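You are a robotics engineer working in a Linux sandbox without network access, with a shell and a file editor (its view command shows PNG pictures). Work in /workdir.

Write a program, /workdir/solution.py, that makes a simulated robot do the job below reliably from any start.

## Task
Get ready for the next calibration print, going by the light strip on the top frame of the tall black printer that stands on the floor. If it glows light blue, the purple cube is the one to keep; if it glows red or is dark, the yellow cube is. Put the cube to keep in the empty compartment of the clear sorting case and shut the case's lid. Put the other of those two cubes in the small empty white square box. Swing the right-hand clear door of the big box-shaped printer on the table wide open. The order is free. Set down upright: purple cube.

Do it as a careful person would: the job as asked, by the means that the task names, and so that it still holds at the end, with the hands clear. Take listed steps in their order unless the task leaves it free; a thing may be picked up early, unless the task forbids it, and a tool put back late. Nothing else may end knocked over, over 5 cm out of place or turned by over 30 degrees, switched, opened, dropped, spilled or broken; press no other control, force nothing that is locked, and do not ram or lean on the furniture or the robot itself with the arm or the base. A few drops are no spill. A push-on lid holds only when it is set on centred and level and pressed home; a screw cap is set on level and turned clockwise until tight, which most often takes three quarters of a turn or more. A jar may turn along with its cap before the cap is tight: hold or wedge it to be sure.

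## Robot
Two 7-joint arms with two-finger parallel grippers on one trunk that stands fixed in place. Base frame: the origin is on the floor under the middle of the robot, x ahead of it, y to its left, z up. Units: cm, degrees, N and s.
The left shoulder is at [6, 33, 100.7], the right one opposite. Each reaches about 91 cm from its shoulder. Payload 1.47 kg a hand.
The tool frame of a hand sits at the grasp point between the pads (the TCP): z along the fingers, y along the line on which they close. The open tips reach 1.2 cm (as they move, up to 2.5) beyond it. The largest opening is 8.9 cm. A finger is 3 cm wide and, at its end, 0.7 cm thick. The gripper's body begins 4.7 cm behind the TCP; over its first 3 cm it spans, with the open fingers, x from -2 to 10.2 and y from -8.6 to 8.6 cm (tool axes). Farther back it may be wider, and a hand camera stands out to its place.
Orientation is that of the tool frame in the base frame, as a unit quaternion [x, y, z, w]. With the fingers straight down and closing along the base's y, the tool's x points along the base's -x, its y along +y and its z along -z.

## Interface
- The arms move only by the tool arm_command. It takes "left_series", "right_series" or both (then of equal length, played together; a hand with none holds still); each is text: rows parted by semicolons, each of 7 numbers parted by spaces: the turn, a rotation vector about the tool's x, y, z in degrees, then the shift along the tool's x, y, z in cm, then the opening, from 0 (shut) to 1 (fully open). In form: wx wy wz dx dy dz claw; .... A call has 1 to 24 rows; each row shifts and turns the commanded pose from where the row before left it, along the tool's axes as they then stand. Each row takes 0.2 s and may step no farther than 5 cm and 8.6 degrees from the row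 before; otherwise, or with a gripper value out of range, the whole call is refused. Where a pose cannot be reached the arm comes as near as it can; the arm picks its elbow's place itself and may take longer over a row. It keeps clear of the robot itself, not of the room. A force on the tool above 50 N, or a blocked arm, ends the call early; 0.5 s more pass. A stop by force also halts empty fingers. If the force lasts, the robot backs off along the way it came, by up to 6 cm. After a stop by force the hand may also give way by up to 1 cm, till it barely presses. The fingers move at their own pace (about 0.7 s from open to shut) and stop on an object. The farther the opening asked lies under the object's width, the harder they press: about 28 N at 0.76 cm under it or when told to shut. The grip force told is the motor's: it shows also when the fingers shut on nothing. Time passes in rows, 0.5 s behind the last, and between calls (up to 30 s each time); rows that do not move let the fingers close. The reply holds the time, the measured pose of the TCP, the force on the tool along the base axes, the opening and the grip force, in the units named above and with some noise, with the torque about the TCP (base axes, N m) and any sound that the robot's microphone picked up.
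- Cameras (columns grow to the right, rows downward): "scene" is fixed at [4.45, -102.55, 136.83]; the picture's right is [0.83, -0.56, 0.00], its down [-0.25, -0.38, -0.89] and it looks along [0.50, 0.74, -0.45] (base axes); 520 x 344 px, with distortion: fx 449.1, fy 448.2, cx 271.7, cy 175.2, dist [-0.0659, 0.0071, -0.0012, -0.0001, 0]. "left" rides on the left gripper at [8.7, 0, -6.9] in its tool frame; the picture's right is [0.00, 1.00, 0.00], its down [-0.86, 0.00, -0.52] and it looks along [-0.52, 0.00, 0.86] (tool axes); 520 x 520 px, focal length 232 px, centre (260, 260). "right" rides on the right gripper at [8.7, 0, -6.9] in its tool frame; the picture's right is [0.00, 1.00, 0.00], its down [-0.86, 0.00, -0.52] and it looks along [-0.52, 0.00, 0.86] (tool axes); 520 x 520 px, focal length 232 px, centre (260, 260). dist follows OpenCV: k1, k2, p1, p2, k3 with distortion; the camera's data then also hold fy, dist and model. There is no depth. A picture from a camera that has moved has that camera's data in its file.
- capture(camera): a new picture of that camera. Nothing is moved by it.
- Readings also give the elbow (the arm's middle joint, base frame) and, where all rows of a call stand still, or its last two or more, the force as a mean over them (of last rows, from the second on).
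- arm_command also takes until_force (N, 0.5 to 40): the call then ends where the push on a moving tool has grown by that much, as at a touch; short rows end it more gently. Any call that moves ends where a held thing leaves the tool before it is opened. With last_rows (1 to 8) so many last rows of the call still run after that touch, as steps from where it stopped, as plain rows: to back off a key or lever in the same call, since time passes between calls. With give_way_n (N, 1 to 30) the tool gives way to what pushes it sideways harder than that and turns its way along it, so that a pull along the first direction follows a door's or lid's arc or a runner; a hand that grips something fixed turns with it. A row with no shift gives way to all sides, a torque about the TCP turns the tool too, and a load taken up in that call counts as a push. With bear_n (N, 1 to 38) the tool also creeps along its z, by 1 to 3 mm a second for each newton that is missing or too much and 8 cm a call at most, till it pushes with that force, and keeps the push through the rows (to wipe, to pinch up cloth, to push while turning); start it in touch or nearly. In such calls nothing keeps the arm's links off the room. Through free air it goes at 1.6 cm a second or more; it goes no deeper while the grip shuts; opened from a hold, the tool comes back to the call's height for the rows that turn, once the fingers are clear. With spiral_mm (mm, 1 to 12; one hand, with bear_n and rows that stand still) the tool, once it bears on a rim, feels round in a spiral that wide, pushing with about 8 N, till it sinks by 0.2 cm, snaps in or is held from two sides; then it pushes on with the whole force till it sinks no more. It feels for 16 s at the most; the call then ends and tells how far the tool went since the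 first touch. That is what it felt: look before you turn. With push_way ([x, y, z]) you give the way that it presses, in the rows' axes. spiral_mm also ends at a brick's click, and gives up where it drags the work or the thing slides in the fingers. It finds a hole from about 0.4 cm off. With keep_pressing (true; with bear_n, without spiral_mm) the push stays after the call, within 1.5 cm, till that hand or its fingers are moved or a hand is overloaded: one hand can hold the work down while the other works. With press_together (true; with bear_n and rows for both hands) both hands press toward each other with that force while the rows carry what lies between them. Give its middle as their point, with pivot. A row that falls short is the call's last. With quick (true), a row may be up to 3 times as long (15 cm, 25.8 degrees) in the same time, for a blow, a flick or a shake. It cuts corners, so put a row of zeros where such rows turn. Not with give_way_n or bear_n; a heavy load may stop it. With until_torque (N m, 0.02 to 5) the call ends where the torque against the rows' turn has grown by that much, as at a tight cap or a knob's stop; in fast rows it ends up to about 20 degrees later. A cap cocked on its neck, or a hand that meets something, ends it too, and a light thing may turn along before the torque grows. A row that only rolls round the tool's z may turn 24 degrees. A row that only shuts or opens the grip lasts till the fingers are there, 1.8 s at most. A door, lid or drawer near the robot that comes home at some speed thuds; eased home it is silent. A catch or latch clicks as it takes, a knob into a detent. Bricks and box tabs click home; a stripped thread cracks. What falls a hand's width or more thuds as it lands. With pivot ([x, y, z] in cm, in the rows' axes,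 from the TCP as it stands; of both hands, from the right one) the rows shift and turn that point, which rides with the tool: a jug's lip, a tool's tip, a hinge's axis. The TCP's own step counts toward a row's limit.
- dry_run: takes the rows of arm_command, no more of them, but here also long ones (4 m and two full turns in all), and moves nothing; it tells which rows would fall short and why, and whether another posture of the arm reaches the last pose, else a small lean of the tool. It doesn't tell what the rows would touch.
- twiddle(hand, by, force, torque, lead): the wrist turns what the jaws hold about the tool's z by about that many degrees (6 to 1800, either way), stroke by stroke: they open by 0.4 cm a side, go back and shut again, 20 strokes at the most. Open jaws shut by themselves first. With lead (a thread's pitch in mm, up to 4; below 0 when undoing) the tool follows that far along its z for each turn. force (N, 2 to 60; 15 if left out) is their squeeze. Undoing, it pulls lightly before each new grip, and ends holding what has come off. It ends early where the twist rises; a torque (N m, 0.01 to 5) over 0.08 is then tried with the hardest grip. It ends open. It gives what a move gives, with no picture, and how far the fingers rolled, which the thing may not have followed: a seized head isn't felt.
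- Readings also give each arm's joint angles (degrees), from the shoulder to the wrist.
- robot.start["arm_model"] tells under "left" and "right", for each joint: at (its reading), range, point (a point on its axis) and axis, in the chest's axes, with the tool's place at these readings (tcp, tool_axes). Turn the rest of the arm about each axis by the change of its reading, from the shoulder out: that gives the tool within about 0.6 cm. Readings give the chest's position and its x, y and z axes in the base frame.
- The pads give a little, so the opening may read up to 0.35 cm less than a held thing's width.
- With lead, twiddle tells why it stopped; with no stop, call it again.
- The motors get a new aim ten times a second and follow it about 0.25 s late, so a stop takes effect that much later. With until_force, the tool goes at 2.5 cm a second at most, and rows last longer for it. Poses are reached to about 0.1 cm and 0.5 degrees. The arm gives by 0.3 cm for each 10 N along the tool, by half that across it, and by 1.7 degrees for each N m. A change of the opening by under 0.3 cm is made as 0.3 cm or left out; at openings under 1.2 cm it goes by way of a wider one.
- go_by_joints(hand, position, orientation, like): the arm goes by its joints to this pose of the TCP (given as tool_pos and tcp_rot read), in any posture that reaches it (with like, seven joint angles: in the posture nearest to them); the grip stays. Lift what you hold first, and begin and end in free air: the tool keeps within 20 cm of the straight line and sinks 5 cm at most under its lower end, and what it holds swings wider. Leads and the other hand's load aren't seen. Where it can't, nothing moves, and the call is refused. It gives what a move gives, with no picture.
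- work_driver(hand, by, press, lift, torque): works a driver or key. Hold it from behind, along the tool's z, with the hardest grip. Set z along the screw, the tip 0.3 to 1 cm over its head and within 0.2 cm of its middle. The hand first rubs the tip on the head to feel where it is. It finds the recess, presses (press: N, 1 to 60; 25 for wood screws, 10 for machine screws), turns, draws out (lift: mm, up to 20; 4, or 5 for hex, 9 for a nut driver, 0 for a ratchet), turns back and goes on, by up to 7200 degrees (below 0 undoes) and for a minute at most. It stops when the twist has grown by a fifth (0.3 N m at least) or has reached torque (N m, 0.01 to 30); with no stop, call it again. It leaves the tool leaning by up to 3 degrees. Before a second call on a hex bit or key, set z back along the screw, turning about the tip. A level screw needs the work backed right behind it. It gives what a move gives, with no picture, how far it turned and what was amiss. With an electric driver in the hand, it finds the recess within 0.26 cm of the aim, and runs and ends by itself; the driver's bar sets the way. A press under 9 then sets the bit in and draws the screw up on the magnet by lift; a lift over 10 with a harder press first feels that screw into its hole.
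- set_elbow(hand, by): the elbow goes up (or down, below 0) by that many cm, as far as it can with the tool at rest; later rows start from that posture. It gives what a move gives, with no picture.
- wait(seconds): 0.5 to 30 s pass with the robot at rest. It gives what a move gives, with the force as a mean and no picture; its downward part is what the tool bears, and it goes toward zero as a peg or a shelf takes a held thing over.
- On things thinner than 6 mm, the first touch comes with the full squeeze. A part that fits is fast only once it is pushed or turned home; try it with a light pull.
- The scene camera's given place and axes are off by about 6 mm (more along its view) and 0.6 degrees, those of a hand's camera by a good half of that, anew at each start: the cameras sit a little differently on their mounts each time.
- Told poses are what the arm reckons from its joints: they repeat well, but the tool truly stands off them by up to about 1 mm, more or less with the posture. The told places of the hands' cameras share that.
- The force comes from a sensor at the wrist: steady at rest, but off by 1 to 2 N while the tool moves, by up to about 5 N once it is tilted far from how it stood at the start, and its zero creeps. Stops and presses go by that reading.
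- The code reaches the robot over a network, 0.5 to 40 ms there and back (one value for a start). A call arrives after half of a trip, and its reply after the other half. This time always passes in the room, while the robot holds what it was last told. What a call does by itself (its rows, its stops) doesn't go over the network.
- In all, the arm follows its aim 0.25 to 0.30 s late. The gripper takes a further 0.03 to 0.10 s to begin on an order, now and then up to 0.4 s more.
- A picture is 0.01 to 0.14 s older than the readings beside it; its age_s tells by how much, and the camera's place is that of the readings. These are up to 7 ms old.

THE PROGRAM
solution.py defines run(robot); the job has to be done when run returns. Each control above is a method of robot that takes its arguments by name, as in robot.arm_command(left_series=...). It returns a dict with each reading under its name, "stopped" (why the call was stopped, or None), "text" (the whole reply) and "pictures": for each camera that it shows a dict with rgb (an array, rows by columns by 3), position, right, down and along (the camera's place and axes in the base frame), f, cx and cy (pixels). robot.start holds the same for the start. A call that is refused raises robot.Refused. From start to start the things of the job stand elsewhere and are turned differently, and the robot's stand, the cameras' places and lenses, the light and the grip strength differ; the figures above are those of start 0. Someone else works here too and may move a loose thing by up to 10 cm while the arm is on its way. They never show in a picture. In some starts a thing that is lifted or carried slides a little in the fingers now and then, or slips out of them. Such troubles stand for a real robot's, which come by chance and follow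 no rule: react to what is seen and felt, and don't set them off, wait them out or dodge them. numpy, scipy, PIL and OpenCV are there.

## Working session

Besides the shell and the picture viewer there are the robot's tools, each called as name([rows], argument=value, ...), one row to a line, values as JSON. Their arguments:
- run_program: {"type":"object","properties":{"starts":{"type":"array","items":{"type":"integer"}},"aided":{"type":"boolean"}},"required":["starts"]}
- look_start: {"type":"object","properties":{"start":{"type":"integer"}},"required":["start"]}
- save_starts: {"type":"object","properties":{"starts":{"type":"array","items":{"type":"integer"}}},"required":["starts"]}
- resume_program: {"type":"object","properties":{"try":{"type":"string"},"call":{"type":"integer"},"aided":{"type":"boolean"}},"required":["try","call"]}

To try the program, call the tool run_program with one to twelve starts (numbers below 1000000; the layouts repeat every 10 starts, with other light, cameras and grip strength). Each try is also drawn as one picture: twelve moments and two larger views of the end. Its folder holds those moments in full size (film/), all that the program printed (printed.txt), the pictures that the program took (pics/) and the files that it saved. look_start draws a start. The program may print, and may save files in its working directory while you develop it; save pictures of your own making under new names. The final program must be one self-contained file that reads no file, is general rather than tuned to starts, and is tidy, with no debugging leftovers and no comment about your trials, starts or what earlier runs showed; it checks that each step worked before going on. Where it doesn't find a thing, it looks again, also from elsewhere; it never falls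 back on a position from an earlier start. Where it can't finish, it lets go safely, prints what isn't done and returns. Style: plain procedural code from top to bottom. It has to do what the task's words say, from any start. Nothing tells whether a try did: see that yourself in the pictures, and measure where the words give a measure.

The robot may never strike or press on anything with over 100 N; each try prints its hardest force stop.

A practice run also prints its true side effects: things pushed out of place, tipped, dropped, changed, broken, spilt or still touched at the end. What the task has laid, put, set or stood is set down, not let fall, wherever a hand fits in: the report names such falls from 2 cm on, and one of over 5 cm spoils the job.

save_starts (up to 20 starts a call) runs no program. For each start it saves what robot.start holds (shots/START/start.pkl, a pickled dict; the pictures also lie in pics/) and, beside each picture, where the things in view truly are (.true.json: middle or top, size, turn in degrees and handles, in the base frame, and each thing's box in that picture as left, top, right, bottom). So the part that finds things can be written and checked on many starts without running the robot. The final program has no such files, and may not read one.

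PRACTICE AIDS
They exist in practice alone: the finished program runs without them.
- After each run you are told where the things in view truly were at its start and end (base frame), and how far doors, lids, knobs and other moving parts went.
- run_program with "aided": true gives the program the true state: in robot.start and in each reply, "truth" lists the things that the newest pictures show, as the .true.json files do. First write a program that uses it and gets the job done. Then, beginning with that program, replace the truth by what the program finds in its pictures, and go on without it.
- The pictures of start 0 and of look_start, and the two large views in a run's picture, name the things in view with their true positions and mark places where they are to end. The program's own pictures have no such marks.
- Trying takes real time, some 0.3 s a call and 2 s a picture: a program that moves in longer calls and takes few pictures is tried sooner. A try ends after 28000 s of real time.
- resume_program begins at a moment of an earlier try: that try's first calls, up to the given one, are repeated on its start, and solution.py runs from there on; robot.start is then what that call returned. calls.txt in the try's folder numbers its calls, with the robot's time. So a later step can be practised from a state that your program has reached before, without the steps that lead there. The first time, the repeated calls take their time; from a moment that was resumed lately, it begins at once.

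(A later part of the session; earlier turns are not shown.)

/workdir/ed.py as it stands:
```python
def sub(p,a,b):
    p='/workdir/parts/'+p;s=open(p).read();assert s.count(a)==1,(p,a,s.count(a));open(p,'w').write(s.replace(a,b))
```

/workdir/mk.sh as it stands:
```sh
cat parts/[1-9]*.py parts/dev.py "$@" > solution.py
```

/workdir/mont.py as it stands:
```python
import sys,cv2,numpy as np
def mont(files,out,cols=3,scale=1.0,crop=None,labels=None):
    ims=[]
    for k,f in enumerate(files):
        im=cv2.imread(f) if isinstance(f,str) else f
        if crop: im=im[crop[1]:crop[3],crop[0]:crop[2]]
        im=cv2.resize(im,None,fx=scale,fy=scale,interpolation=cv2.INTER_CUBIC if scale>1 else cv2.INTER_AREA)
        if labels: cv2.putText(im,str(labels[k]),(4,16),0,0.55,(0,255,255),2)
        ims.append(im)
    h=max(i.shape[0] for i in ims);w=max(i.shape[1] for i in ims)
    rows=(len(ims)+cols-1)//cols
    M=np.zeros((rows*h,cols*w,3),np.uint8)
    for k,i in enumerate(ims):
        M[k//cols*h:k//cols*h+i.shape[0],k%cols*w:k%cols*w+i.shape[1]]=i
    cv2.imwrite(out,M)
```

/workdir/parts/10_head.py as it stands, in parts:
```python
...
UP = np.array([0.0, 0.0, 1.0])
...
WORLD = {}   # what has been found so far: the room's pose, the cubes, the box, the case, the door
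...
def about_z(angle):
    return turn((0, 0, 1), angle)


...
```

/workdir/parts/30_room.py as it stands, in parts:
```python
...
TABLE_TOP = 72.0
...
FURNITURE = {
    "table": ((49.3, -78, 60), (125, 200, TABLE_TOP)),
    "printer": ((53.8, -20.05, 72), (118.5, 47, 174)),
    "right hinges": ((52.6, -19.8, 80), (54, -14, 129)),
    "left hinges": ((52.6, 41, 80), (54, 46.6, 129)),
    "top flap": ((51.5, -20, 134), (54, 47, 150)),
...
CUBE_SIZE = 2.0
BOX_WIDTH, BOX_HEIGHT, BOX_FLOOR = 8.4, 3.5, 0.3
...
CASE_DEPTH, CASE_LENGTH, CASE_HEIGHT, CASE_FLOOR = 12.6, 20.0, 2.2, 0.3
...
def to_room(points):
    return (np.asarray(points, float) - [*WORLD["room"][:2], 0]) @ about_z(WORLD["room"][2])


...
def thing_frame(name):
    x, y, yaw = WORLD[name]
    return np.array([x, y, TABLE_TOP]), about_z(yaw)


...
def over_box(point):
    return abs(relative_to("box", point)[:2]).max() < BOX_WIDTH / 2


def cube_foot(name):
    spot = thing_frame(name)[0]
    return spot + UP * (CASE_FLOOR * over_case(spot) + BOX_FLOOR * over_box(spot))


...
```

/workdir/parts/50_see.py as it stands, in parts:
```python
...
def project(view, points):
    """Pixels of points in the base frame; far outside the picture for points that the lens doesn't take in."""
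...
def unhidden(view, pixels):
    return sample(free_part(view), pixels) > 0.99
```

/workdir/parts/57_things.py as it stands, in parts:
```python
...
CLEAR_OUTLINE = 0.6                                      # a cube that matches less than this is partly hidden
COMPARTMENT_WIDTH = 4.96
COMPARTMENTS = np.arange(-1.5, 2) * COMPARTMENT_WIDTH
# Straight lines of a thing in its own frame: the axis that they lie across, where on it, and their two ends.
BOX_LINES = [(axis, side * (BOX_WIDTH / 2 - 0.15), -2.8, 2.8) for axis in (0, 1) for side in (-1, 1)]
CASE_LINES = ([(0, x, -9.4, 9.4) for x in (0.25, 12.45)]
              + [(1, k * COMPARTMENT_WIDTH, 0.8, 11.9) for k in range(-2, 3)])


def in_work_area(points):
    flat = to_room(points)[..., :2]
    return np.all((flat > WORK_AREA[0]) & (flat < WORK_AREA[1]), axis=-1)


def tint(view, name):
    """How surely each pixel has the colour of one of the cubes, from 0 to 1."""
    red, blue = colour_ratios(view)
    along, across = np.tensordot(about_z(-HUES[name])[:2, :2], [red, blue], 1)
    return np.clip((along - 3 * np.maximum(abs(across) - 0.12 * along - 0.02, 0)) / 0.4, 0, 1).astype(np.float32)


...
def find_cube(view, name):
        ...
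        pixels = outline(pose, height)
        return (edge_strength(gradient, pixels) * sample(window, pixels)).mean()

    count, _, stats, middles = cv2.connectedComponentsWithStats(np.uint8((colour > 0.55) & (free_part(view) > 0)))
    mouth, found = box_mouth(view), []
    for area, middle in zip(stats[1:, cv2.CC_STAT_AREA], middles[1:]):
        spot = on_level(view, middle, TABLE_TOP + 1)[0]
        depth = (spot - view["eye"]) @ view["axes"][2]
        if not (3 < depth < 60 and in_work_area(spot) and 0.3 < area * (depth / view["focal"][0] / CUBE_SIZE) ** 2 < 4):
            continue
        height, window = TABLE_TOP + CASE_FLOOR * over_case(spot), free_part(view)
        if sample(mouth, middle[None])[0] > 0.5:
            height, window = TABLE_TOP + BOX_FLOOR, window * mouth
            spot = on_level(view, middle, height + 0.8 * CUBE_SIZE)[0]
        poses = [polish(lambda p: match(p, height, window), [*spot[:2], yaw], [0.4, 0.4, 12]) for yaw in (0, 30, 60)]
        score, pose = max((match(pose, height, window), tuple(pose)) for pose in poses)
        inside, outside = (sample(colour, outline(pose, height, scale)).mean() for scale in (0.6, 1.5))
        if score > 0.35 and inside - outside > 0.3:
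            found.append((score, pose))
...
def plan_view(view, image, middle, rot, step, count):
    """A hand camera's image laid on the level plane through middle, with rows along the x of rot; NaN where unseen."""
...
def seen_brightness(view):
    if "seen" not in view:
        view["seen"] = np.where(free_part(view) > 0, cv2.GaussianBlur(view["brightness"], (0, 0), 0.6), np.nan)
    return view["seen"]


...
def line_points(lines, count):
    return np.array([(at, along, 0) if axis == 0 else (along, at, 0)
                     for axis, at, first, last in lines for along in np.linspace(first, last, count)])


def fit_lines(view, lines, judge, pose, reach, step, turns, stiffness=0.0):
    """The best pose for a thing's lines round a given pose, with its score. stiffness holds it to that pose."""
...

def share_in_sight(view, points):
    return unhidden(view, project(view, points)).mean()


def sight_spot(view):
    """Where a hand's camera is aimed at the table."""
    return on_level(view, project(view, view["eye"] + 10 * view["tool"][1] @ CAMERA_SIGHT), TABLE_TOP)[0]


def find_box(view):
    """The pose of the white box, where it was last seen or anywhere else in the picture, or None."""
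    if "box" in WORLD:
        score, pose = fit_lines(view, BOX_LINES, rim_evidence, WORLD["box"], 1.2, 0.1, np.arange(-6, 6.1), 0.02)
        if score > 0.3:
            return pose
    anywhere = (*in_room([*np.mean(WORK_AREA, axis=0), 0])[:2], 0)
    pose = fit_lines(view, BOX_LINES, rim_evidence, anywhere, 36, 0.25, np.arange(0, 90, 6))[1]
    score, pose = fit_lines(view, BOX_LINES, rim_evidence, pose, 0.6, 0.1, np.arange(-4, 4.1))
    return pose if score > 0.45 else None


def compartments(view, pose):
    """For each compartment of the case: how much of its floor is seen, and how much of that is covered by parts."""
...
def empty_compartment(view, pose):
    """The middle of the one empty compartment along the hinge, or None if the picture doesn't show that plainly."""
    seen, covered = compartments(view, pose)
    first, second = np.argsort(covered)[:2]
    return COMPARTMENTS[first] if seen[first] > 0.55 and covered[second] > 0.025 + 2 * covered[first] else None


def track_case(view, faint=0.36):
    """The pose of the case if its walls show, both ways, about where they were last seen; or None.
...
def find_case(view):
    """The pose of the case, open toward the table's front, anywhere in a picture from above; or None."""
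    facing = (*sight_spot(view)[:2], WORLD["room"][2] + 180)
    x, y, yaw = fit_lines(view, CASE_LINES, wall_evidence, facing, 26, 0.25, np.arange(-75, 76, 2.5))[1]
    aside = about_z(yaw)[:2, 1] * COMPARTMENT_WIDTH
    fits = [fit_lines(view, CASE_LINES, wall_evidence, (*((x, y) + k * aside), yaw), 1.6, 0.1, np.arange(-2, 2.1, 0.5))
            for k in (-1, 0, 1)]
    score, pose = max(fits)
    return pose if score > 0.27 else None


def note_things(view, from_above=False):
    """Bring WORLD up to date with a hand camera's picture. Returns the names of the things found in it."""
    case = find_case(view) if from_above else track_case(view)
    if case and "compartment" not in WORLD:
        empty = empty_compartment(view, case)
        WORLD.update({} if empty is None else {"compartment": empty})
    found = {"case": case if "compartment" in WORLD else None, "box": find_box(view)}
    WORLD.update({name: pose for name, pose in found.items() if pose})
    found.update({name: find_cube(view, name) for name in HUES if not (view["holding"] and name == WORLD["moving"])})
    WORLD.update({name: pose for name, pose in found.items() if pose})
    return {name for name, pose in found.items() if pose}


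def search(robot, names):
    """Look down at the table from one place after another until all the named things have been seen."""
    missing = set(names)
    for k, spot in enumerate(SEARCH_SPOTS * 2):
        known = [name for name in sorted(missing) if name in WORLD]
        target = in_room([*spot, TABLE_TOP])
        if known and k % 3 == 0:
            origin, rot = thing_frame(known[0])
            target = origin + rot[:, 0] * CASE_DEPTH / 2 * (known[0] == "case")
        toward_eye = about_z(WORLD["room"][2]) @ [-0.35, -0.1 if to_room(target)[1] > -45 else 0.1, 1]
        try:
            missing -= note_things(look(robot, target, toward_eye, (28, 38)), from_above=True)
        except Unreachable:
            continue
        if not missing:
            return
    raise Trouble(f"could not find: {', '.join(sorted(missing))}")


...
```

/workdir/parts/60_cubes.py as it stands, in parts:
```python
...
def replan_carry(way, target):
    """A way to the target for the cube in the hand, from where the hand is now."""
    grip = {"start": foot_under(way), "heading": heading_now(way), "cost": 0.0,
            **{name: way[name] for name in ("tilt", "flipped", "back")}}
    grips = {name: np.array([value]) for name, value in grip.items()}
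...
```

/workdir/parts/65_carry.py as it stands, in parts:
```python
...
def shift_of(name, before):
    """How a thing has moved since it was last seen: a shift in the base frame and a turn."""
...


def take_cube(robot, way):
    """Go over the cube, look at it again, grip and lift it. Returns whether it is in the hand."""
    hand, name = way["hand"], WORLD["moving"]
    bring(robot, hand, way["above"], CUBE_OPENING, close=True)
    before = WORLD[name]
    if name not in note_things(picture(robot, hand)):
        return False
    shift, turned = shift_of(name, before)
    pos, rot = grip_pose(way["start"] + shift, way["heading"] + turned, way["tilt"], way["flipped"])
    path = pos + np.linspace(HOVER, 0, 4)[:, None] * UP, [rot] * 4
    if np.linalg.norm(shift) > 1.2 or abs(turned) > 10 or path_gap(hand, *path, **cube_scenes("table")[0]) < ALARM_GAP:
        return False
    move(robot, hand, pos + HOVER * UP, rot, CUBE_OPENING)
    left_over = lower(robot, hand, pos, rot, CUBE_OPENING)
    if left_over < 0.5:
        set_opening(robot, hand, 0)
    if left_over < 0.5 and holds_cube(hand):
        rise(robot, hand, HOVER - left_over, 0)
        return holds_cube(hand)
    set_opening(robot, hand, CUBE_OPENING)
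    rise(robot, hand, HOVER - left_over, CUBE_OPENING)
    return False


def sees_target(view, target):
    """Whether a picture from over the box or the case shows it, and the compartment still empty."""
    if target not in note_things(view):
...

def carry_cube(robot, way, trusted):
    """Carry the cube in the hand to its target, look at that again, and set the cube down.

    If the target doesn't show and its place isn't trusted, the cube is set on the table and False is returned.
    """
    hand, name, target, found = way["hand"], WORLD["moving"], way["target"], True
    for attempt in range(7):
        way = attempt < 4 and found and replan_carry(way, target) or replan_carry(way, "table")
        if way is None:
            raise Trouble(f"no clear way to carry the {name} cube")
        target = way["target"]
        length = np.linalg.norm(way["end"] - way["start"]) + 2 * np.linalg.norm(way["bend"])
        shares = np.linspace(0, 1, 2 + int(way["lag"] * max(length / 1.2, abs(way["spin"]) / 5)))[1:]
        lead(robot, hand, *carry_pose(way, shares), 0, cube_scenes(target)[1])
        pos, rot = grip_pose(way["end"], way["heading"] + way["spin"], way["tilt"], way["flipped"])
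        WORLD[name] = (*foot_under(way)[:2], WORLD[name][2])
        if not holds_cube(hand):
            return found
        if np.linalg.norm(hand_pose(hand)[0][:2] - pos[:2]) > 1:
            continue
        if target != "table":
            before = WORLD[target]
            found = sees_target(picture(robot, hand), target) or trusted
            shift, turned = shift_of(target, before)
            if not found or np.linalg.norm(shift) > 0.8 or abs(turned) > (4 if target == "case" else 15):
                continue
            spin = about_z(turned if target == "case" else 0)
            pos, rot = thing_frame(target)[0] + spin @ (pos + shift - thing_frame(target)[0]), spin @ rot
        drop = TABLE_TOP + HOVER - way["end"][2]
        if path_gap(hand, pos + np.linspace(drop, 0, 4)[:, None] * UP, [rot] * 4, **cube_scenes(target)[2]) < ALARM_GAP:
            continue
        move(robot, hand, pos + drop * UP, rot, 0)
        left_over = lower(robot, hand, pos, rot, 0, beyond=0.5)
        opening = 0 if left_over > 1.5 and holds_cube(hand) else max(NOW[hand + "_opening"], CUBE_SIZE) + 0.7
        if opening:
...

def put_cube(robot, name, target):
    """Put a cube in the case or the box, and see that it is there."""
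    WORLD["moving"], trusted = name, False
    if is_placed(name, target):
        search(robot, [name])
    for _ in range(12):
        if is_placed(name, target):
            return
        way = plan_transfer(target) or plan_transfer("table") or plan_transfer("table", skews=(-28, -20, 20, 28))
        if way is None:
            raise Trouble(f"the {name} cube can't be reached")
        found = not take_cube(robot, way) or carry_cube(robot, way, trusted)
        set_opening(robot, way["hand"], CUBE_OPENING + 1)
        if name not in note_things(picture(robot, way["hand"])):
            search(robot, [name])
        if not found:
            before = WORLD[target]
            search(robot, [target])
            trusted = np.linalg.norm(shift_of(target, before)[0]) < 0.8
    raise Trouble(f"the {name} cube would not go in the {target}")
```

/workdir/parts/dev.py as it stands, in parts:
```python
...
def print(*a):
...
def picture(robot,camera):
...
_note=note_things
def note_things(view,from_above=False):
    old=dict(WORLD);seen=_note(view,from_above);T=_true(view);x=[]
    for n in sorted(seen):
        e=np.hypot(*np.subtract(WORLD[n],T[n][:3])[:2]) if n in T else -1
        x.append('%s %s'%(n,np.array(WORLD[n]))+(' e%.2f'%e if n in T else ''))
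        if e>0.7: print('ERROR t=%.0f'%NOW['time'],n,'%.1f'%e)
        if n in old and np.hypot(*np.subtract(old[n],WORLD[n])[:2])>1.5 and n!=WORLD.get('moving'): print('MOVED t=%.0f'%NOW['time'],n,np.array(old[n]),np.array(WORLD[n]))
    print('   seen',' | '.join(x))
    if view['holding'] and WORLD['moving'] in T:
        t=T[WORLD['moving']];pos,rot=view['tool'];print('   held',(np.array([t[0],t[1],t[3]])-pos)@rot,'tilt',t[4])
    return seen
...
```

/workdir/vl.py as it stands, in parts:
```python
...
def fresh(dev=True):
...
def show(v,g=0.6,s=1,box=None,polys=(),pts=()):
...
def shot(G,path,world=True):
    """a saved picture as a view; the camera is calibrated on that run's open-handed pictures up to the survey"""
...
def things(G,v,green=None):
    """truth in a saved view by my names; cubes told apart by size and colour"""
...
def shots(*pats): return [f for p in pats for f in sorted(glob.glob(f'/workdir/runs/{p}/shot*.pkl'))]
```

```bash
cd /workdir && python3 t42.py 019_start35/shot04 019_start35/shot09 019_start35/shot16 2>&1 | cut -c1-250; python3 - <<'E'
import cv2;im=cv2.imread('/workdir/v/a.png');cv2.imwrite('/workdir/v/a.png',cv2.resize(im,None,fx=.85,fy=.85,interpolation=cv2.INTER_AREA))
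E
```

```text
019_start35/shot04 [np.float32(0.0), np.float32(0.0)] [ 79.31 -50.99 155.49] [ 79.3  -51.1  155.75   0.  ] (array([0., 0., 0., 0.]), array([0., 0., 0., 0.]))
019_start35/shot09 [np.float32(0.39581874), np.float32(0.46186566)] [ 79.31 -50.99 155.99] [ 79.3  -51.1  155.75   0.  ] (array([1.  , 1.  , 0.98, 1.  ]), array([0.15, 0.12, 0.  , 0.19]))
019_start35/shot16 [np.float32(0.29299897), np.float32(0.3197725)] [ 77.29 -55.5  156.49] [ 79.3  -51.1  155.75   0.  ] (array([0.98, 0.82, 0.77, 0.99]), array([0.09, 0.  , 0.22, 0.  ]))
```

View /workdir/v/a.png

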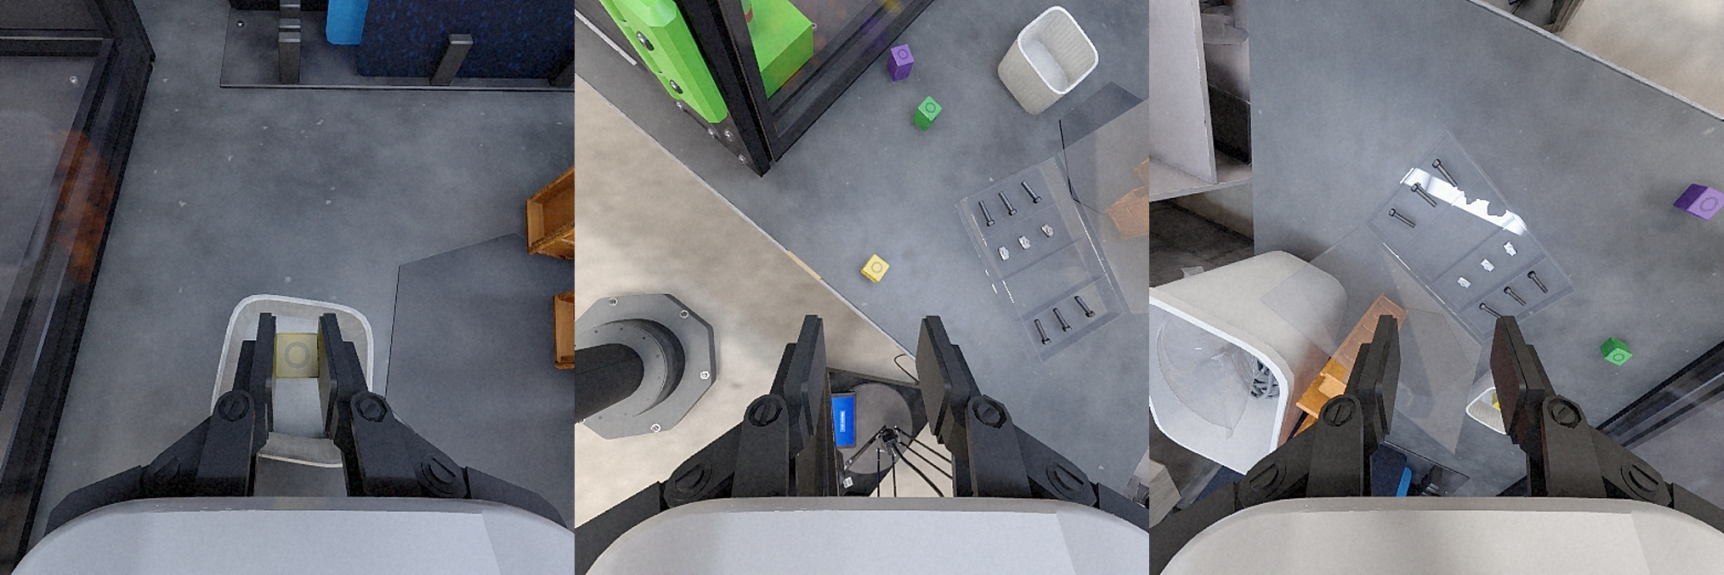

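```bash
cd /workdir && cat > t48.py <<'E'
from vl import *
G=fresh();globals().update({k:G[k] for k in G if not k.startswith('__')})
view=shot(G,'/workdir/runs/019_start35/shot09.pkl')
facing = (*sight_spot(view)[:2], WORLD["room"][2] + 180);print(facing)
s,(x, y, yaw) = fit_lines(view, CASE_LINES, wall_evidence, facing, 26, 0.25, np.arange(-75, 76, 2.5));print(s,x,y,yaw)
aside = about_z(yaw)[:2, 1] * COMPARTMENT_WIDTH
for k in range(-2,3):
    s,p=fit_lines(view, CASE_LINES, wall_evidence, (*((x, y) + k * aside), yaw), 1.6, 0.1, np.arange(-2, 2.1, 0.5));print(k,s,np.array(p),compartments(view,p))
E
python3 t48.py
```

```text
(np.float64(63.58004917308086), np.float64(-29.9068949518338), np.float64(179.98705510195632))
0.4132645 77.25008196725928 -55.596244951514336 154.98705510195632
-2 0.29042614 [ 82.81 -47.23 155.49] (array([1., 1., 1., 1.]), array([0.  , 0.13, 0.1 , 0.  ]))
-1 0.43318927 [ 80.85 -51.66 155.99] (array([1., 1., 1., 1.]), array([0.13, 0.1 , 0.  , 0.19]))
0 0.47795424 [ 77.38 -55.55 155.99] (array([1.  , 0.99, 1.  , 1.  ]), array([0.12, 0.  , 0.19, 0.  ]))
1 0.46004722 [ 75.38 -60.08 155.99] (array([0.99, 1.  , 1.  , 1.  ]), array([0.  , 0.19, 0.  , 0.  ]))
2 0.2988964 [ 73.37 -64.62 155.99] (array([1.  , 1.  , 1.  , 0.74]), array([0.19, 0.  , 0.  , 0.  ]))
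```

```bash
cd /workdir && cat >> t48.py <<'E'
for p in ((79.31,-50.99,155.99),(77.38,-55.55,155.99),(75.38,-60.08,155.99),(80.85,-51.66,155.99)):
    print(p,np.array([fit_lines(view,[l],wall_evidence,p,0,0.1,[0])[0] for l in CASE_LINES]))
o,R=np.array([79.31,-50.99,72]),about_z(155.99)
ims=[np.nan_to_num(plan_view(view,seen_brightness(view),o+R@[6,3,h],R,0.06,601),nan=4.8) for h in (0.15,2.1)]
im=np.concatenate(ims,1);cv2.imwrite('v/a.png',np.uint8(np.clip((im-np.median(im))*400+128,0,255)))
E
python3 t48.py | tail -4
```

```text
(79.31, -50.99, 155.99) [ 0.32  0.47 -0.15  0.02  0.75  0.82  0.85]
(77.38, -55.55, 155.99) [0.47 0.38 0.02 0.72 0.88 0.87 0.07]
(75.38, -60.08, 155.99) [ 0.5   0.3   0.71  0.82  0.9   0.07 -0.  ]
(80.85, -51.66, 155.99) [ 0.41  0.46 -0.15 -0.08  0.73  0.8   0.86]
```

View /workdir/v/a.png

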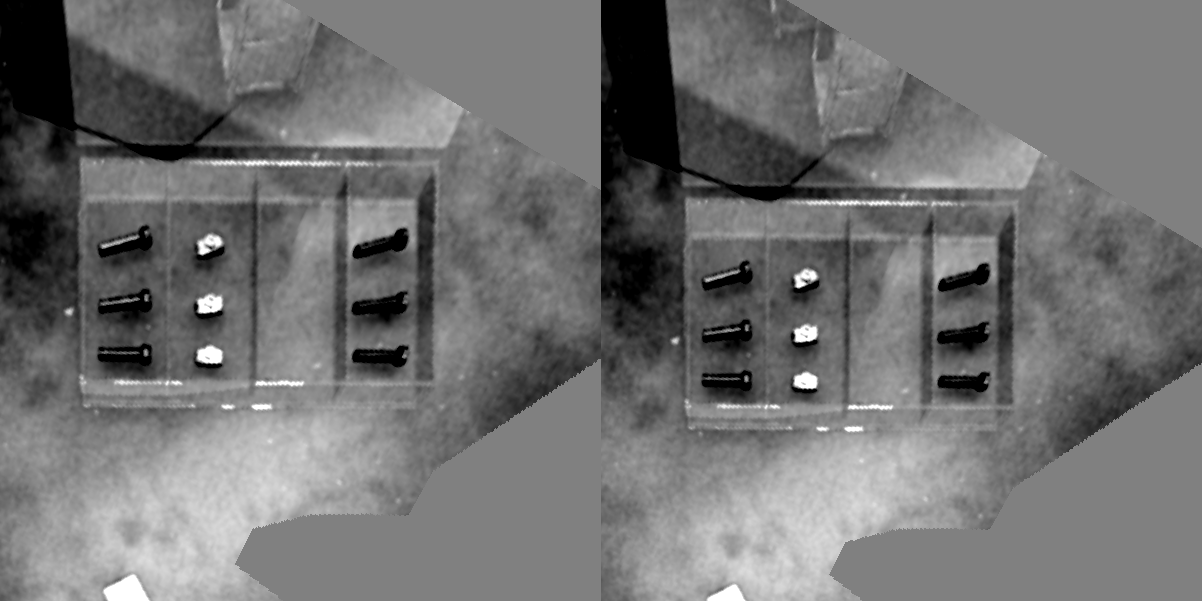

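```bash
cd /workdir && python3 - <<'E'
import sys;sys.path.insert(0,'/workdir')
from ed import sub
sub('57_things.py','''    """The middle of the one empty compartment along the hinge, or None if the picture doesn't show that plainly."""
    seen, covered = compartments(view, pose)
''','''    """The middle of the one compartment without parts, along the hinge; None if the picture doesn't show that plainly."""
    seen, covered = compartments(view, pose)
    if "compartment" in WORLD:
        return WORLD["compartment"] if covered[COMPARTMENTS != WORLD["compartment"]].min() > 0.025 else None
''')
sub('57_things.py','''            for k in (-1, 0, 1)]
    score, pose = max(fits)
    return pose if score > 0.27 else None
''','''            for k in range(-2, 3)]
    for score, pose in sorted(fits, reverse=True):
        eye = (view["eye"] - [*pose[:2], TABLE_TOP]) @ about_z(pose[2]) - [CASE_DEPTH / 2, 0, 0]
        empty = empty_compartment(view, pose)
        if score > 0.27 and empty is not None and abs(eye[:2]).max() < SLANT * eye[2]:
            WORLD["compartment"] = empty
            return pose
    return None
''')
sub('57_things.py','''COMPARTMENT_WIDTH = 4.96
''','''SLANT = 9                                              # the most that a look for the case may lean, as a slope
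COMPARTMENT_WIDTH = 4.96
''')
sub('57_things.py','''def note_things(view, from_above=False):''','''def note_things(view, case_lost=False):''')
sub('57_things.py','''    case = find_case(view) if from_above else track_case(view)
    if case and "compartment" not in WORLD:
        empty = empty_compartment(view, case)
        WORLD.update({} if empty is None else {"compartment": empty})
    found = {"case": case if "compartment" in WORLD else None, "box": find_box(view)}
''','''    found = {"case": find_case(view) if case_lost else track_case(view), "box": find_box(view)}
''')
sub('57_things.py','from_above=True)','"case" in missing)')
sub('57_things.py','''        if not (3 < depth < 60 and in_work_area(spot) and 0.3 < area * (depth / view["focal"][0] / CUBE_SIZE) ** 2 < 4):
            continue
''','''        size = area * (depth / view["focal"][0] / CUBE_SIZE) ** 2
        if not (3 < depth < 60 and 0.3 < size < 4 and in_work_area(spot)) or behind_furniture(view, spot):
            continue
''')
sub('57_things.py','''def tint(''','''def behind_furniture(view, point):
    line = to_room(np.linspace(point, view["eye"], 40))
    return any(np.all((line > low) & (line < high), axis=1).any() for low, high in FURNITURE.values())


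def tint(''')
sub('dev.py','def note_things(view,from_above=False):','def note_things(view,case_lost=False):')
sub('dev.py','_note(view,from_above)','_note(view,case_lost)')
E
cat > t49.py <<'E'
from vl import *
G=fresh();globals().update({k:G[k] for k in G if not k.startswith('__')})
for f in shots(*sys.argv[1:]):
    v=shot(G,f)
    if v['who'] not in('search','survey'): continue
    T=things(G,v)
    if 'case' not in T: continue
    WORLD.pop('compartment',0);c=T['case'][:3];p=find_case(v)
    eye=(v["eye"] - [*c[:2], TABLE_TOP]) @ about_z(c[2]) - [CASE_DEPTH / 2, 0, 0]
    print(f[14:-4],eye[:2]/eye[2],eye[2].round(),p and np.subtract(p,c),WORLD.get('compartment'),flush=True)
E
(python3 t49.py '01[2-4]*' > o1.txt & python3 t49.py '01[5-9]*' > o2.txt; wait); cat o1.txt o2.txt
```

```text
012_start4/shot02 [ 0.41 -0.06] 27.0 [-0.07 -0.05  0.21] 2.48
012_start5/shot02 [ 0.32 -0.12] 26.0 [0.01 0.15 0.15] 2.48
013_start20/shot02 [ 0.3  -0.17] 27.0 [-0.14 -0.05  0.32] 2.48
013_start21/shot02 [ 0.32 -0.05] 29.0 [-0.15  0.08  0.39] 2.48
013_start22/shot04 [ 0.35 -0.15] 27.0 [-0.09 -0.   -0.2 ] 2.48
013_start23/shot02 [ 0.32 -0.05] 26.0 [-0.04  0.2   0.36] 2.48
013_start26/shot02 [ 0.36 -0.15] 26.0 [ 0.   -0.02 -0.29] 2.48
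013_start27/shot02 [ 0.39 -0.06] 27.0 [-0.12 -0.07  0.12] 2.48
013_start28/shot02 [ 0.32 -0.13] 28.0 [0.02 0.03 0.23] 2.48
013_start29/shot02 [ 0.34 -0.03] 31.0 [-0.   -0.19  0.  ] 2.48
014_start30/shot02 [ 0.27 -0.08] 32.0 [-0.06 -0.06  0.07] 2.48
015_start31/shot02 [ 0.26 -0.07] 33.0 [0.05 0.   0.09] 2.48
015_start32/shot02 [ 0.26 -0.05] 31.0 [-0.16 -0.19 -0.52] 2.48
015_start33/shot02 [ 0.33 -0.1 ] 26.0 [-0.21  0.05  0.14] 2.48
015_start34/shot02 [ 0.46 -0.22] 34.0 [-0.13  0.17  0.21] 2.48
015_start35/shot02 [ 0.19 -0.14] 32.0 [ 0.07 -0.11 -0.26] 2.48
015_start35/shot09 [0.4  0.11] 26.0 [-0.12  0.14  0.24] 2.48
018_start36/shot02 [ 0.28 -0.11] 33.0 [-0.13 -0.02 -0.02] 2.48
018_start37/shot02 [ 0.17 -0.1 ] 34.0 [0.04 0.35 0.39] 2.48
018_start37/shot03 [ 0.38 -0.31] 34.0 [0.05 0.36 0.89] 2.48
018_start37/shot10 [0.39 0.07] 27.0 [-0.11  0.15  0.39] 2.48
019_start32/shot02 [ 0.24 -0.15] 33.0 [-0.15 -0.14 -0.02] 2.48
019_start34/shot02 [ 0.28 -0.1 ] 33.0 [-0.11  0.02  0.21] 2.48
019_start35/shot02 [ 0.32 -0.08] 32.0 [ 0.01  0.11 -0.26] 2.48
019_start35/shot06 [-0.15 -0.53] 26.0 None None
019_start35/shot09 [ 0.9  -0.25] 27.0 [ 1.55 -0.56  0.24] 2.48
019_start35/shot16 [0.34 0.24] 27.0 [-0.08  0.11  0.74] 2.48
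019_start36/shot02 [ 0.29 -0.1 ] 33.0 [-0.11 -0.02 -0.02] 2.48
019_start38/shot02 [ 0.19 -0.09] 32.0 [-0.08  0.13  0.32] 2.48
019_start39/shot02 [ 0.31 -0.1 ] 35.0 [-0.09 -0.08  0.04] 2.48
```

```bash
cd /workdir && python3 - <<'E'
import sys;sys.path.insert(0,'/workdir')
from ed import sub
sub('57_things.py','SLANT = 9  ','SLANT = 0.6')
sub('57_things.py','''def share_in_sight(view, points):
    return unhidden(view, project(view, points)).mean()
''','''def box_is_hidden(view):
    """Whether so much of the box's rim lies behind the hand that the picture can't show if it is there."""
    origin, rot = thing_frame("box")
    return unhidden(view, project(view, origin + BOX_HEIGHT * UP + line_points(BOX_LINES, 8) @ rot.T)).mean() < 0.5
''')
sub('65_carry.py','''    If the target doesn't show and its place isn't trusted, the cube is set on the table and False is returned.
''','''    If the target is missing from that picture and its place isn't trusted, the cube is set on the table instead.
    Returns False if the target did not show.
''')
sub('65_carry.py','''            before = WORLD[target]
            found = sees_target(picture(robot, hand), target) or trusted
            shift, turned = shift_of(target, before)
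            if not found or np.linalg.norm(shift) > 0.8 or abs(turned) > (4 if target == "case" else 15):
                continue
''','''            before, view = WORLD[target], picture(robot, hand)
            found = sees_target(view, target)
            shift, turned = shift_of(target, before)
            if not (found or trusted or (target == "box" and box_is_hidden(view))):
                target = "table"
            if target == "table" or np.linalg.norm(shift) > 0.8 or abs(turned) > (4 if target == "case" else 15):
                continue
''')
sub('65_carry.py','attempt < 4 and found and replan_carry(way, target)','attempt < 4 and replan_carry(way, target)')
E
cat > t50.py <<'E'
from vl import *
G=fresh();globals().update({k:G[k] for k in G if not k.startswith('__')})
for f in shots(*sys.argv[1:]):
    v=shot(G,f)
    if v['who']!='carry_cube' or 'box' not in WORLD or not over_box(cube_foot(WORLD['moving'])): continue
    origin, rot = thing_frame("box")
    print(f[14:-4],unhidden(v, project(v, origin + BOX_HEIGHT * UP + line_points(BOX_LINES, 8) @ rot.T)).mean().round(2),fit_lines(v, BOX_LINES, rim_evidence, WORLD["box"], 1.2, 0.1, np.arange(-6, 6.1), 0.02)[0].round(2),end=' | ')
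E
python3 t50.py '01[2-9]*'
```

```text
012_start4/shot04 0.72 0.67 | 012_start5/shot04 0.5 0.23 | 013_start20/shot06 0.59 0.5 | 013_start21/shot04 0.78 0.72 | 013_start22/shot08 0.75 0.67 | 013_start23/shot04 0.72 0.63 | 013_start26/shot06 0.72 0.71 | 013_start27/shot06 0.75 0.71 | 013_start28/shot04 0.62 0.56 | 013_start29/shot04 0.75 0.68 | 014_start30/shot06 0.81 0.72 | 015_start31/shot04 0.78 0.61 | 015_start32/shot04 0.81 0.62 | 015_start33/shot04 0.66 0.6 | 015_start35/shot04 0.81 0.49 | 018_start36/shot06 0.56 0.52 | 018_start37/shot05 0.59 0.41 | 019_start32/shot04 0.81 0.46 | 019_start34/shot06 0.75 0.42 | 019_start35/shot04 0.47 0.26 | 019_start35/shot11 0.59 0.27 | 019_start36/shot04 0.72 0.6 | 019_start38/shot06 0.78 0.61 | 019_start39/shot06 0.69 0.66 | 
```

```bash
cd /workdir && python3 - <<'E'
import sys;sys.path.insert(0,'/workdir')
from ed import sub
s=open('parts/57_things.py').read();i=s.index('def box_is_hidden(');j=s.index('def sight_spot(')
open('parts/57_things.py','w').write(s[:i]+s[j:])
sub('57_things.py','''        if score > 0.3:
            return pose
''','''        rim = line_points(BOX_LINES, 8) @ about_z(pose[2]).T + [*pose[:2], TABLE_TOP + BOX_HEIGHT]
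        if score > 0.36 * max(unhidden(view, project(view, rim)).mean(), 0.45):
            return pose
''')
sub('65_carry.py','''    If the target is missing from that picture and its place isn't trusted, the cube is set on the table instead.
    Returns False if the target did not show.
''','''    If the target doesn't show and its place isn't trusted, the cube is set on the table and False is returned.
''')
sub('65_carry.py','''            before, view = WORLD[target], picture(robot, hand)
            found = sees_target(view, target)
            shift, turned = shift_of(target, before)
            if not (found or trusted or (target == "box" and box_is_hidden(view))):
                target = "table"
            if target == "table" or np.linalg.norm(shift) > 0.8 or abs(turned) > (4 if target == "case" else 15):
                continue
''','''            before = WORLD[target]
            found = sees_target(picture(robot, hand), target) or trusted
            shift, turned = shift_of(target, before)
            if not found or np.linalg.norm(shift) > 0.8 or abs(turned) > (4 if target == "case" else 15):
                continue
''')
sub('65_carry.py','attempt < 4 and replan_carry(way, target)','attempt < 4 and found and replan_carry(way, target)')
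E
cat > t51.py <<'E'
from vl import *
G=fresh();globals().update({k:G[k] for k in G if not k.startswith('__')})
E={}
for f in shots(*sys.argv[1:]):
    v=shot(G,f)
    if v['who'] not in('carry_cube','put_cube','take_cube','search') or 'case' not in WORLD: continue
    T=things(G,v);WORLD.setdefault('compartment',COMPARTMENTS[2]);WORLD.setdefault('moving',None);old=dict(WORLD)
    for n in note_things(v):
        if n in T and WORLD[n]!=old.get(n):
            e=np.hypot(*np.subtract(WORLD[n],T[n][:3])[:2]);E.setdefault(n,[]).append(e)
            if e>0.55: print(f[14:-4],v['who'],n,round(e,2))
for n,e in E.items(): print(n,len(e),np.percentile(e,[50,90,100]))
E
(python3 t51.py '01[2-4]*' '018*' > o1.txt & python3 t51.py '01[59]*' > o2.txt; wait); cat o1.txt o2.txt
```

```text
013_start28/shot06 take_cube box 0.58
purple 44 [0.1  0.19 0.28]
green 36 [0.11 0.23 0.4 ]
yellow 38 [0.12 0.25 0.46]
box 48 [0.14 0.43 0.58]
case 28 [0.14 0.22 0.34]
015_start31/shot06 take_cube box 0.76
019_start34/shot08 take_cube box 0.56
019_start35/shot10 take_cube purple 0.61
019_start35/shot14 carry_cube case 4.84
019_start35/shot16 search case 4.84
green 29 [0.13 0.32 0.45]
purple 47 [0.12 0.29 0.61]
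yellow 33 [0.13 0.23 0.45]
box 43 [0.17 0.47 0.76]
case 29 [0.16 0.25 4.84]
```

```bash
cd /workdir && sh mk.sh && python3 -c "import solution"
```

```text
(no output)
```

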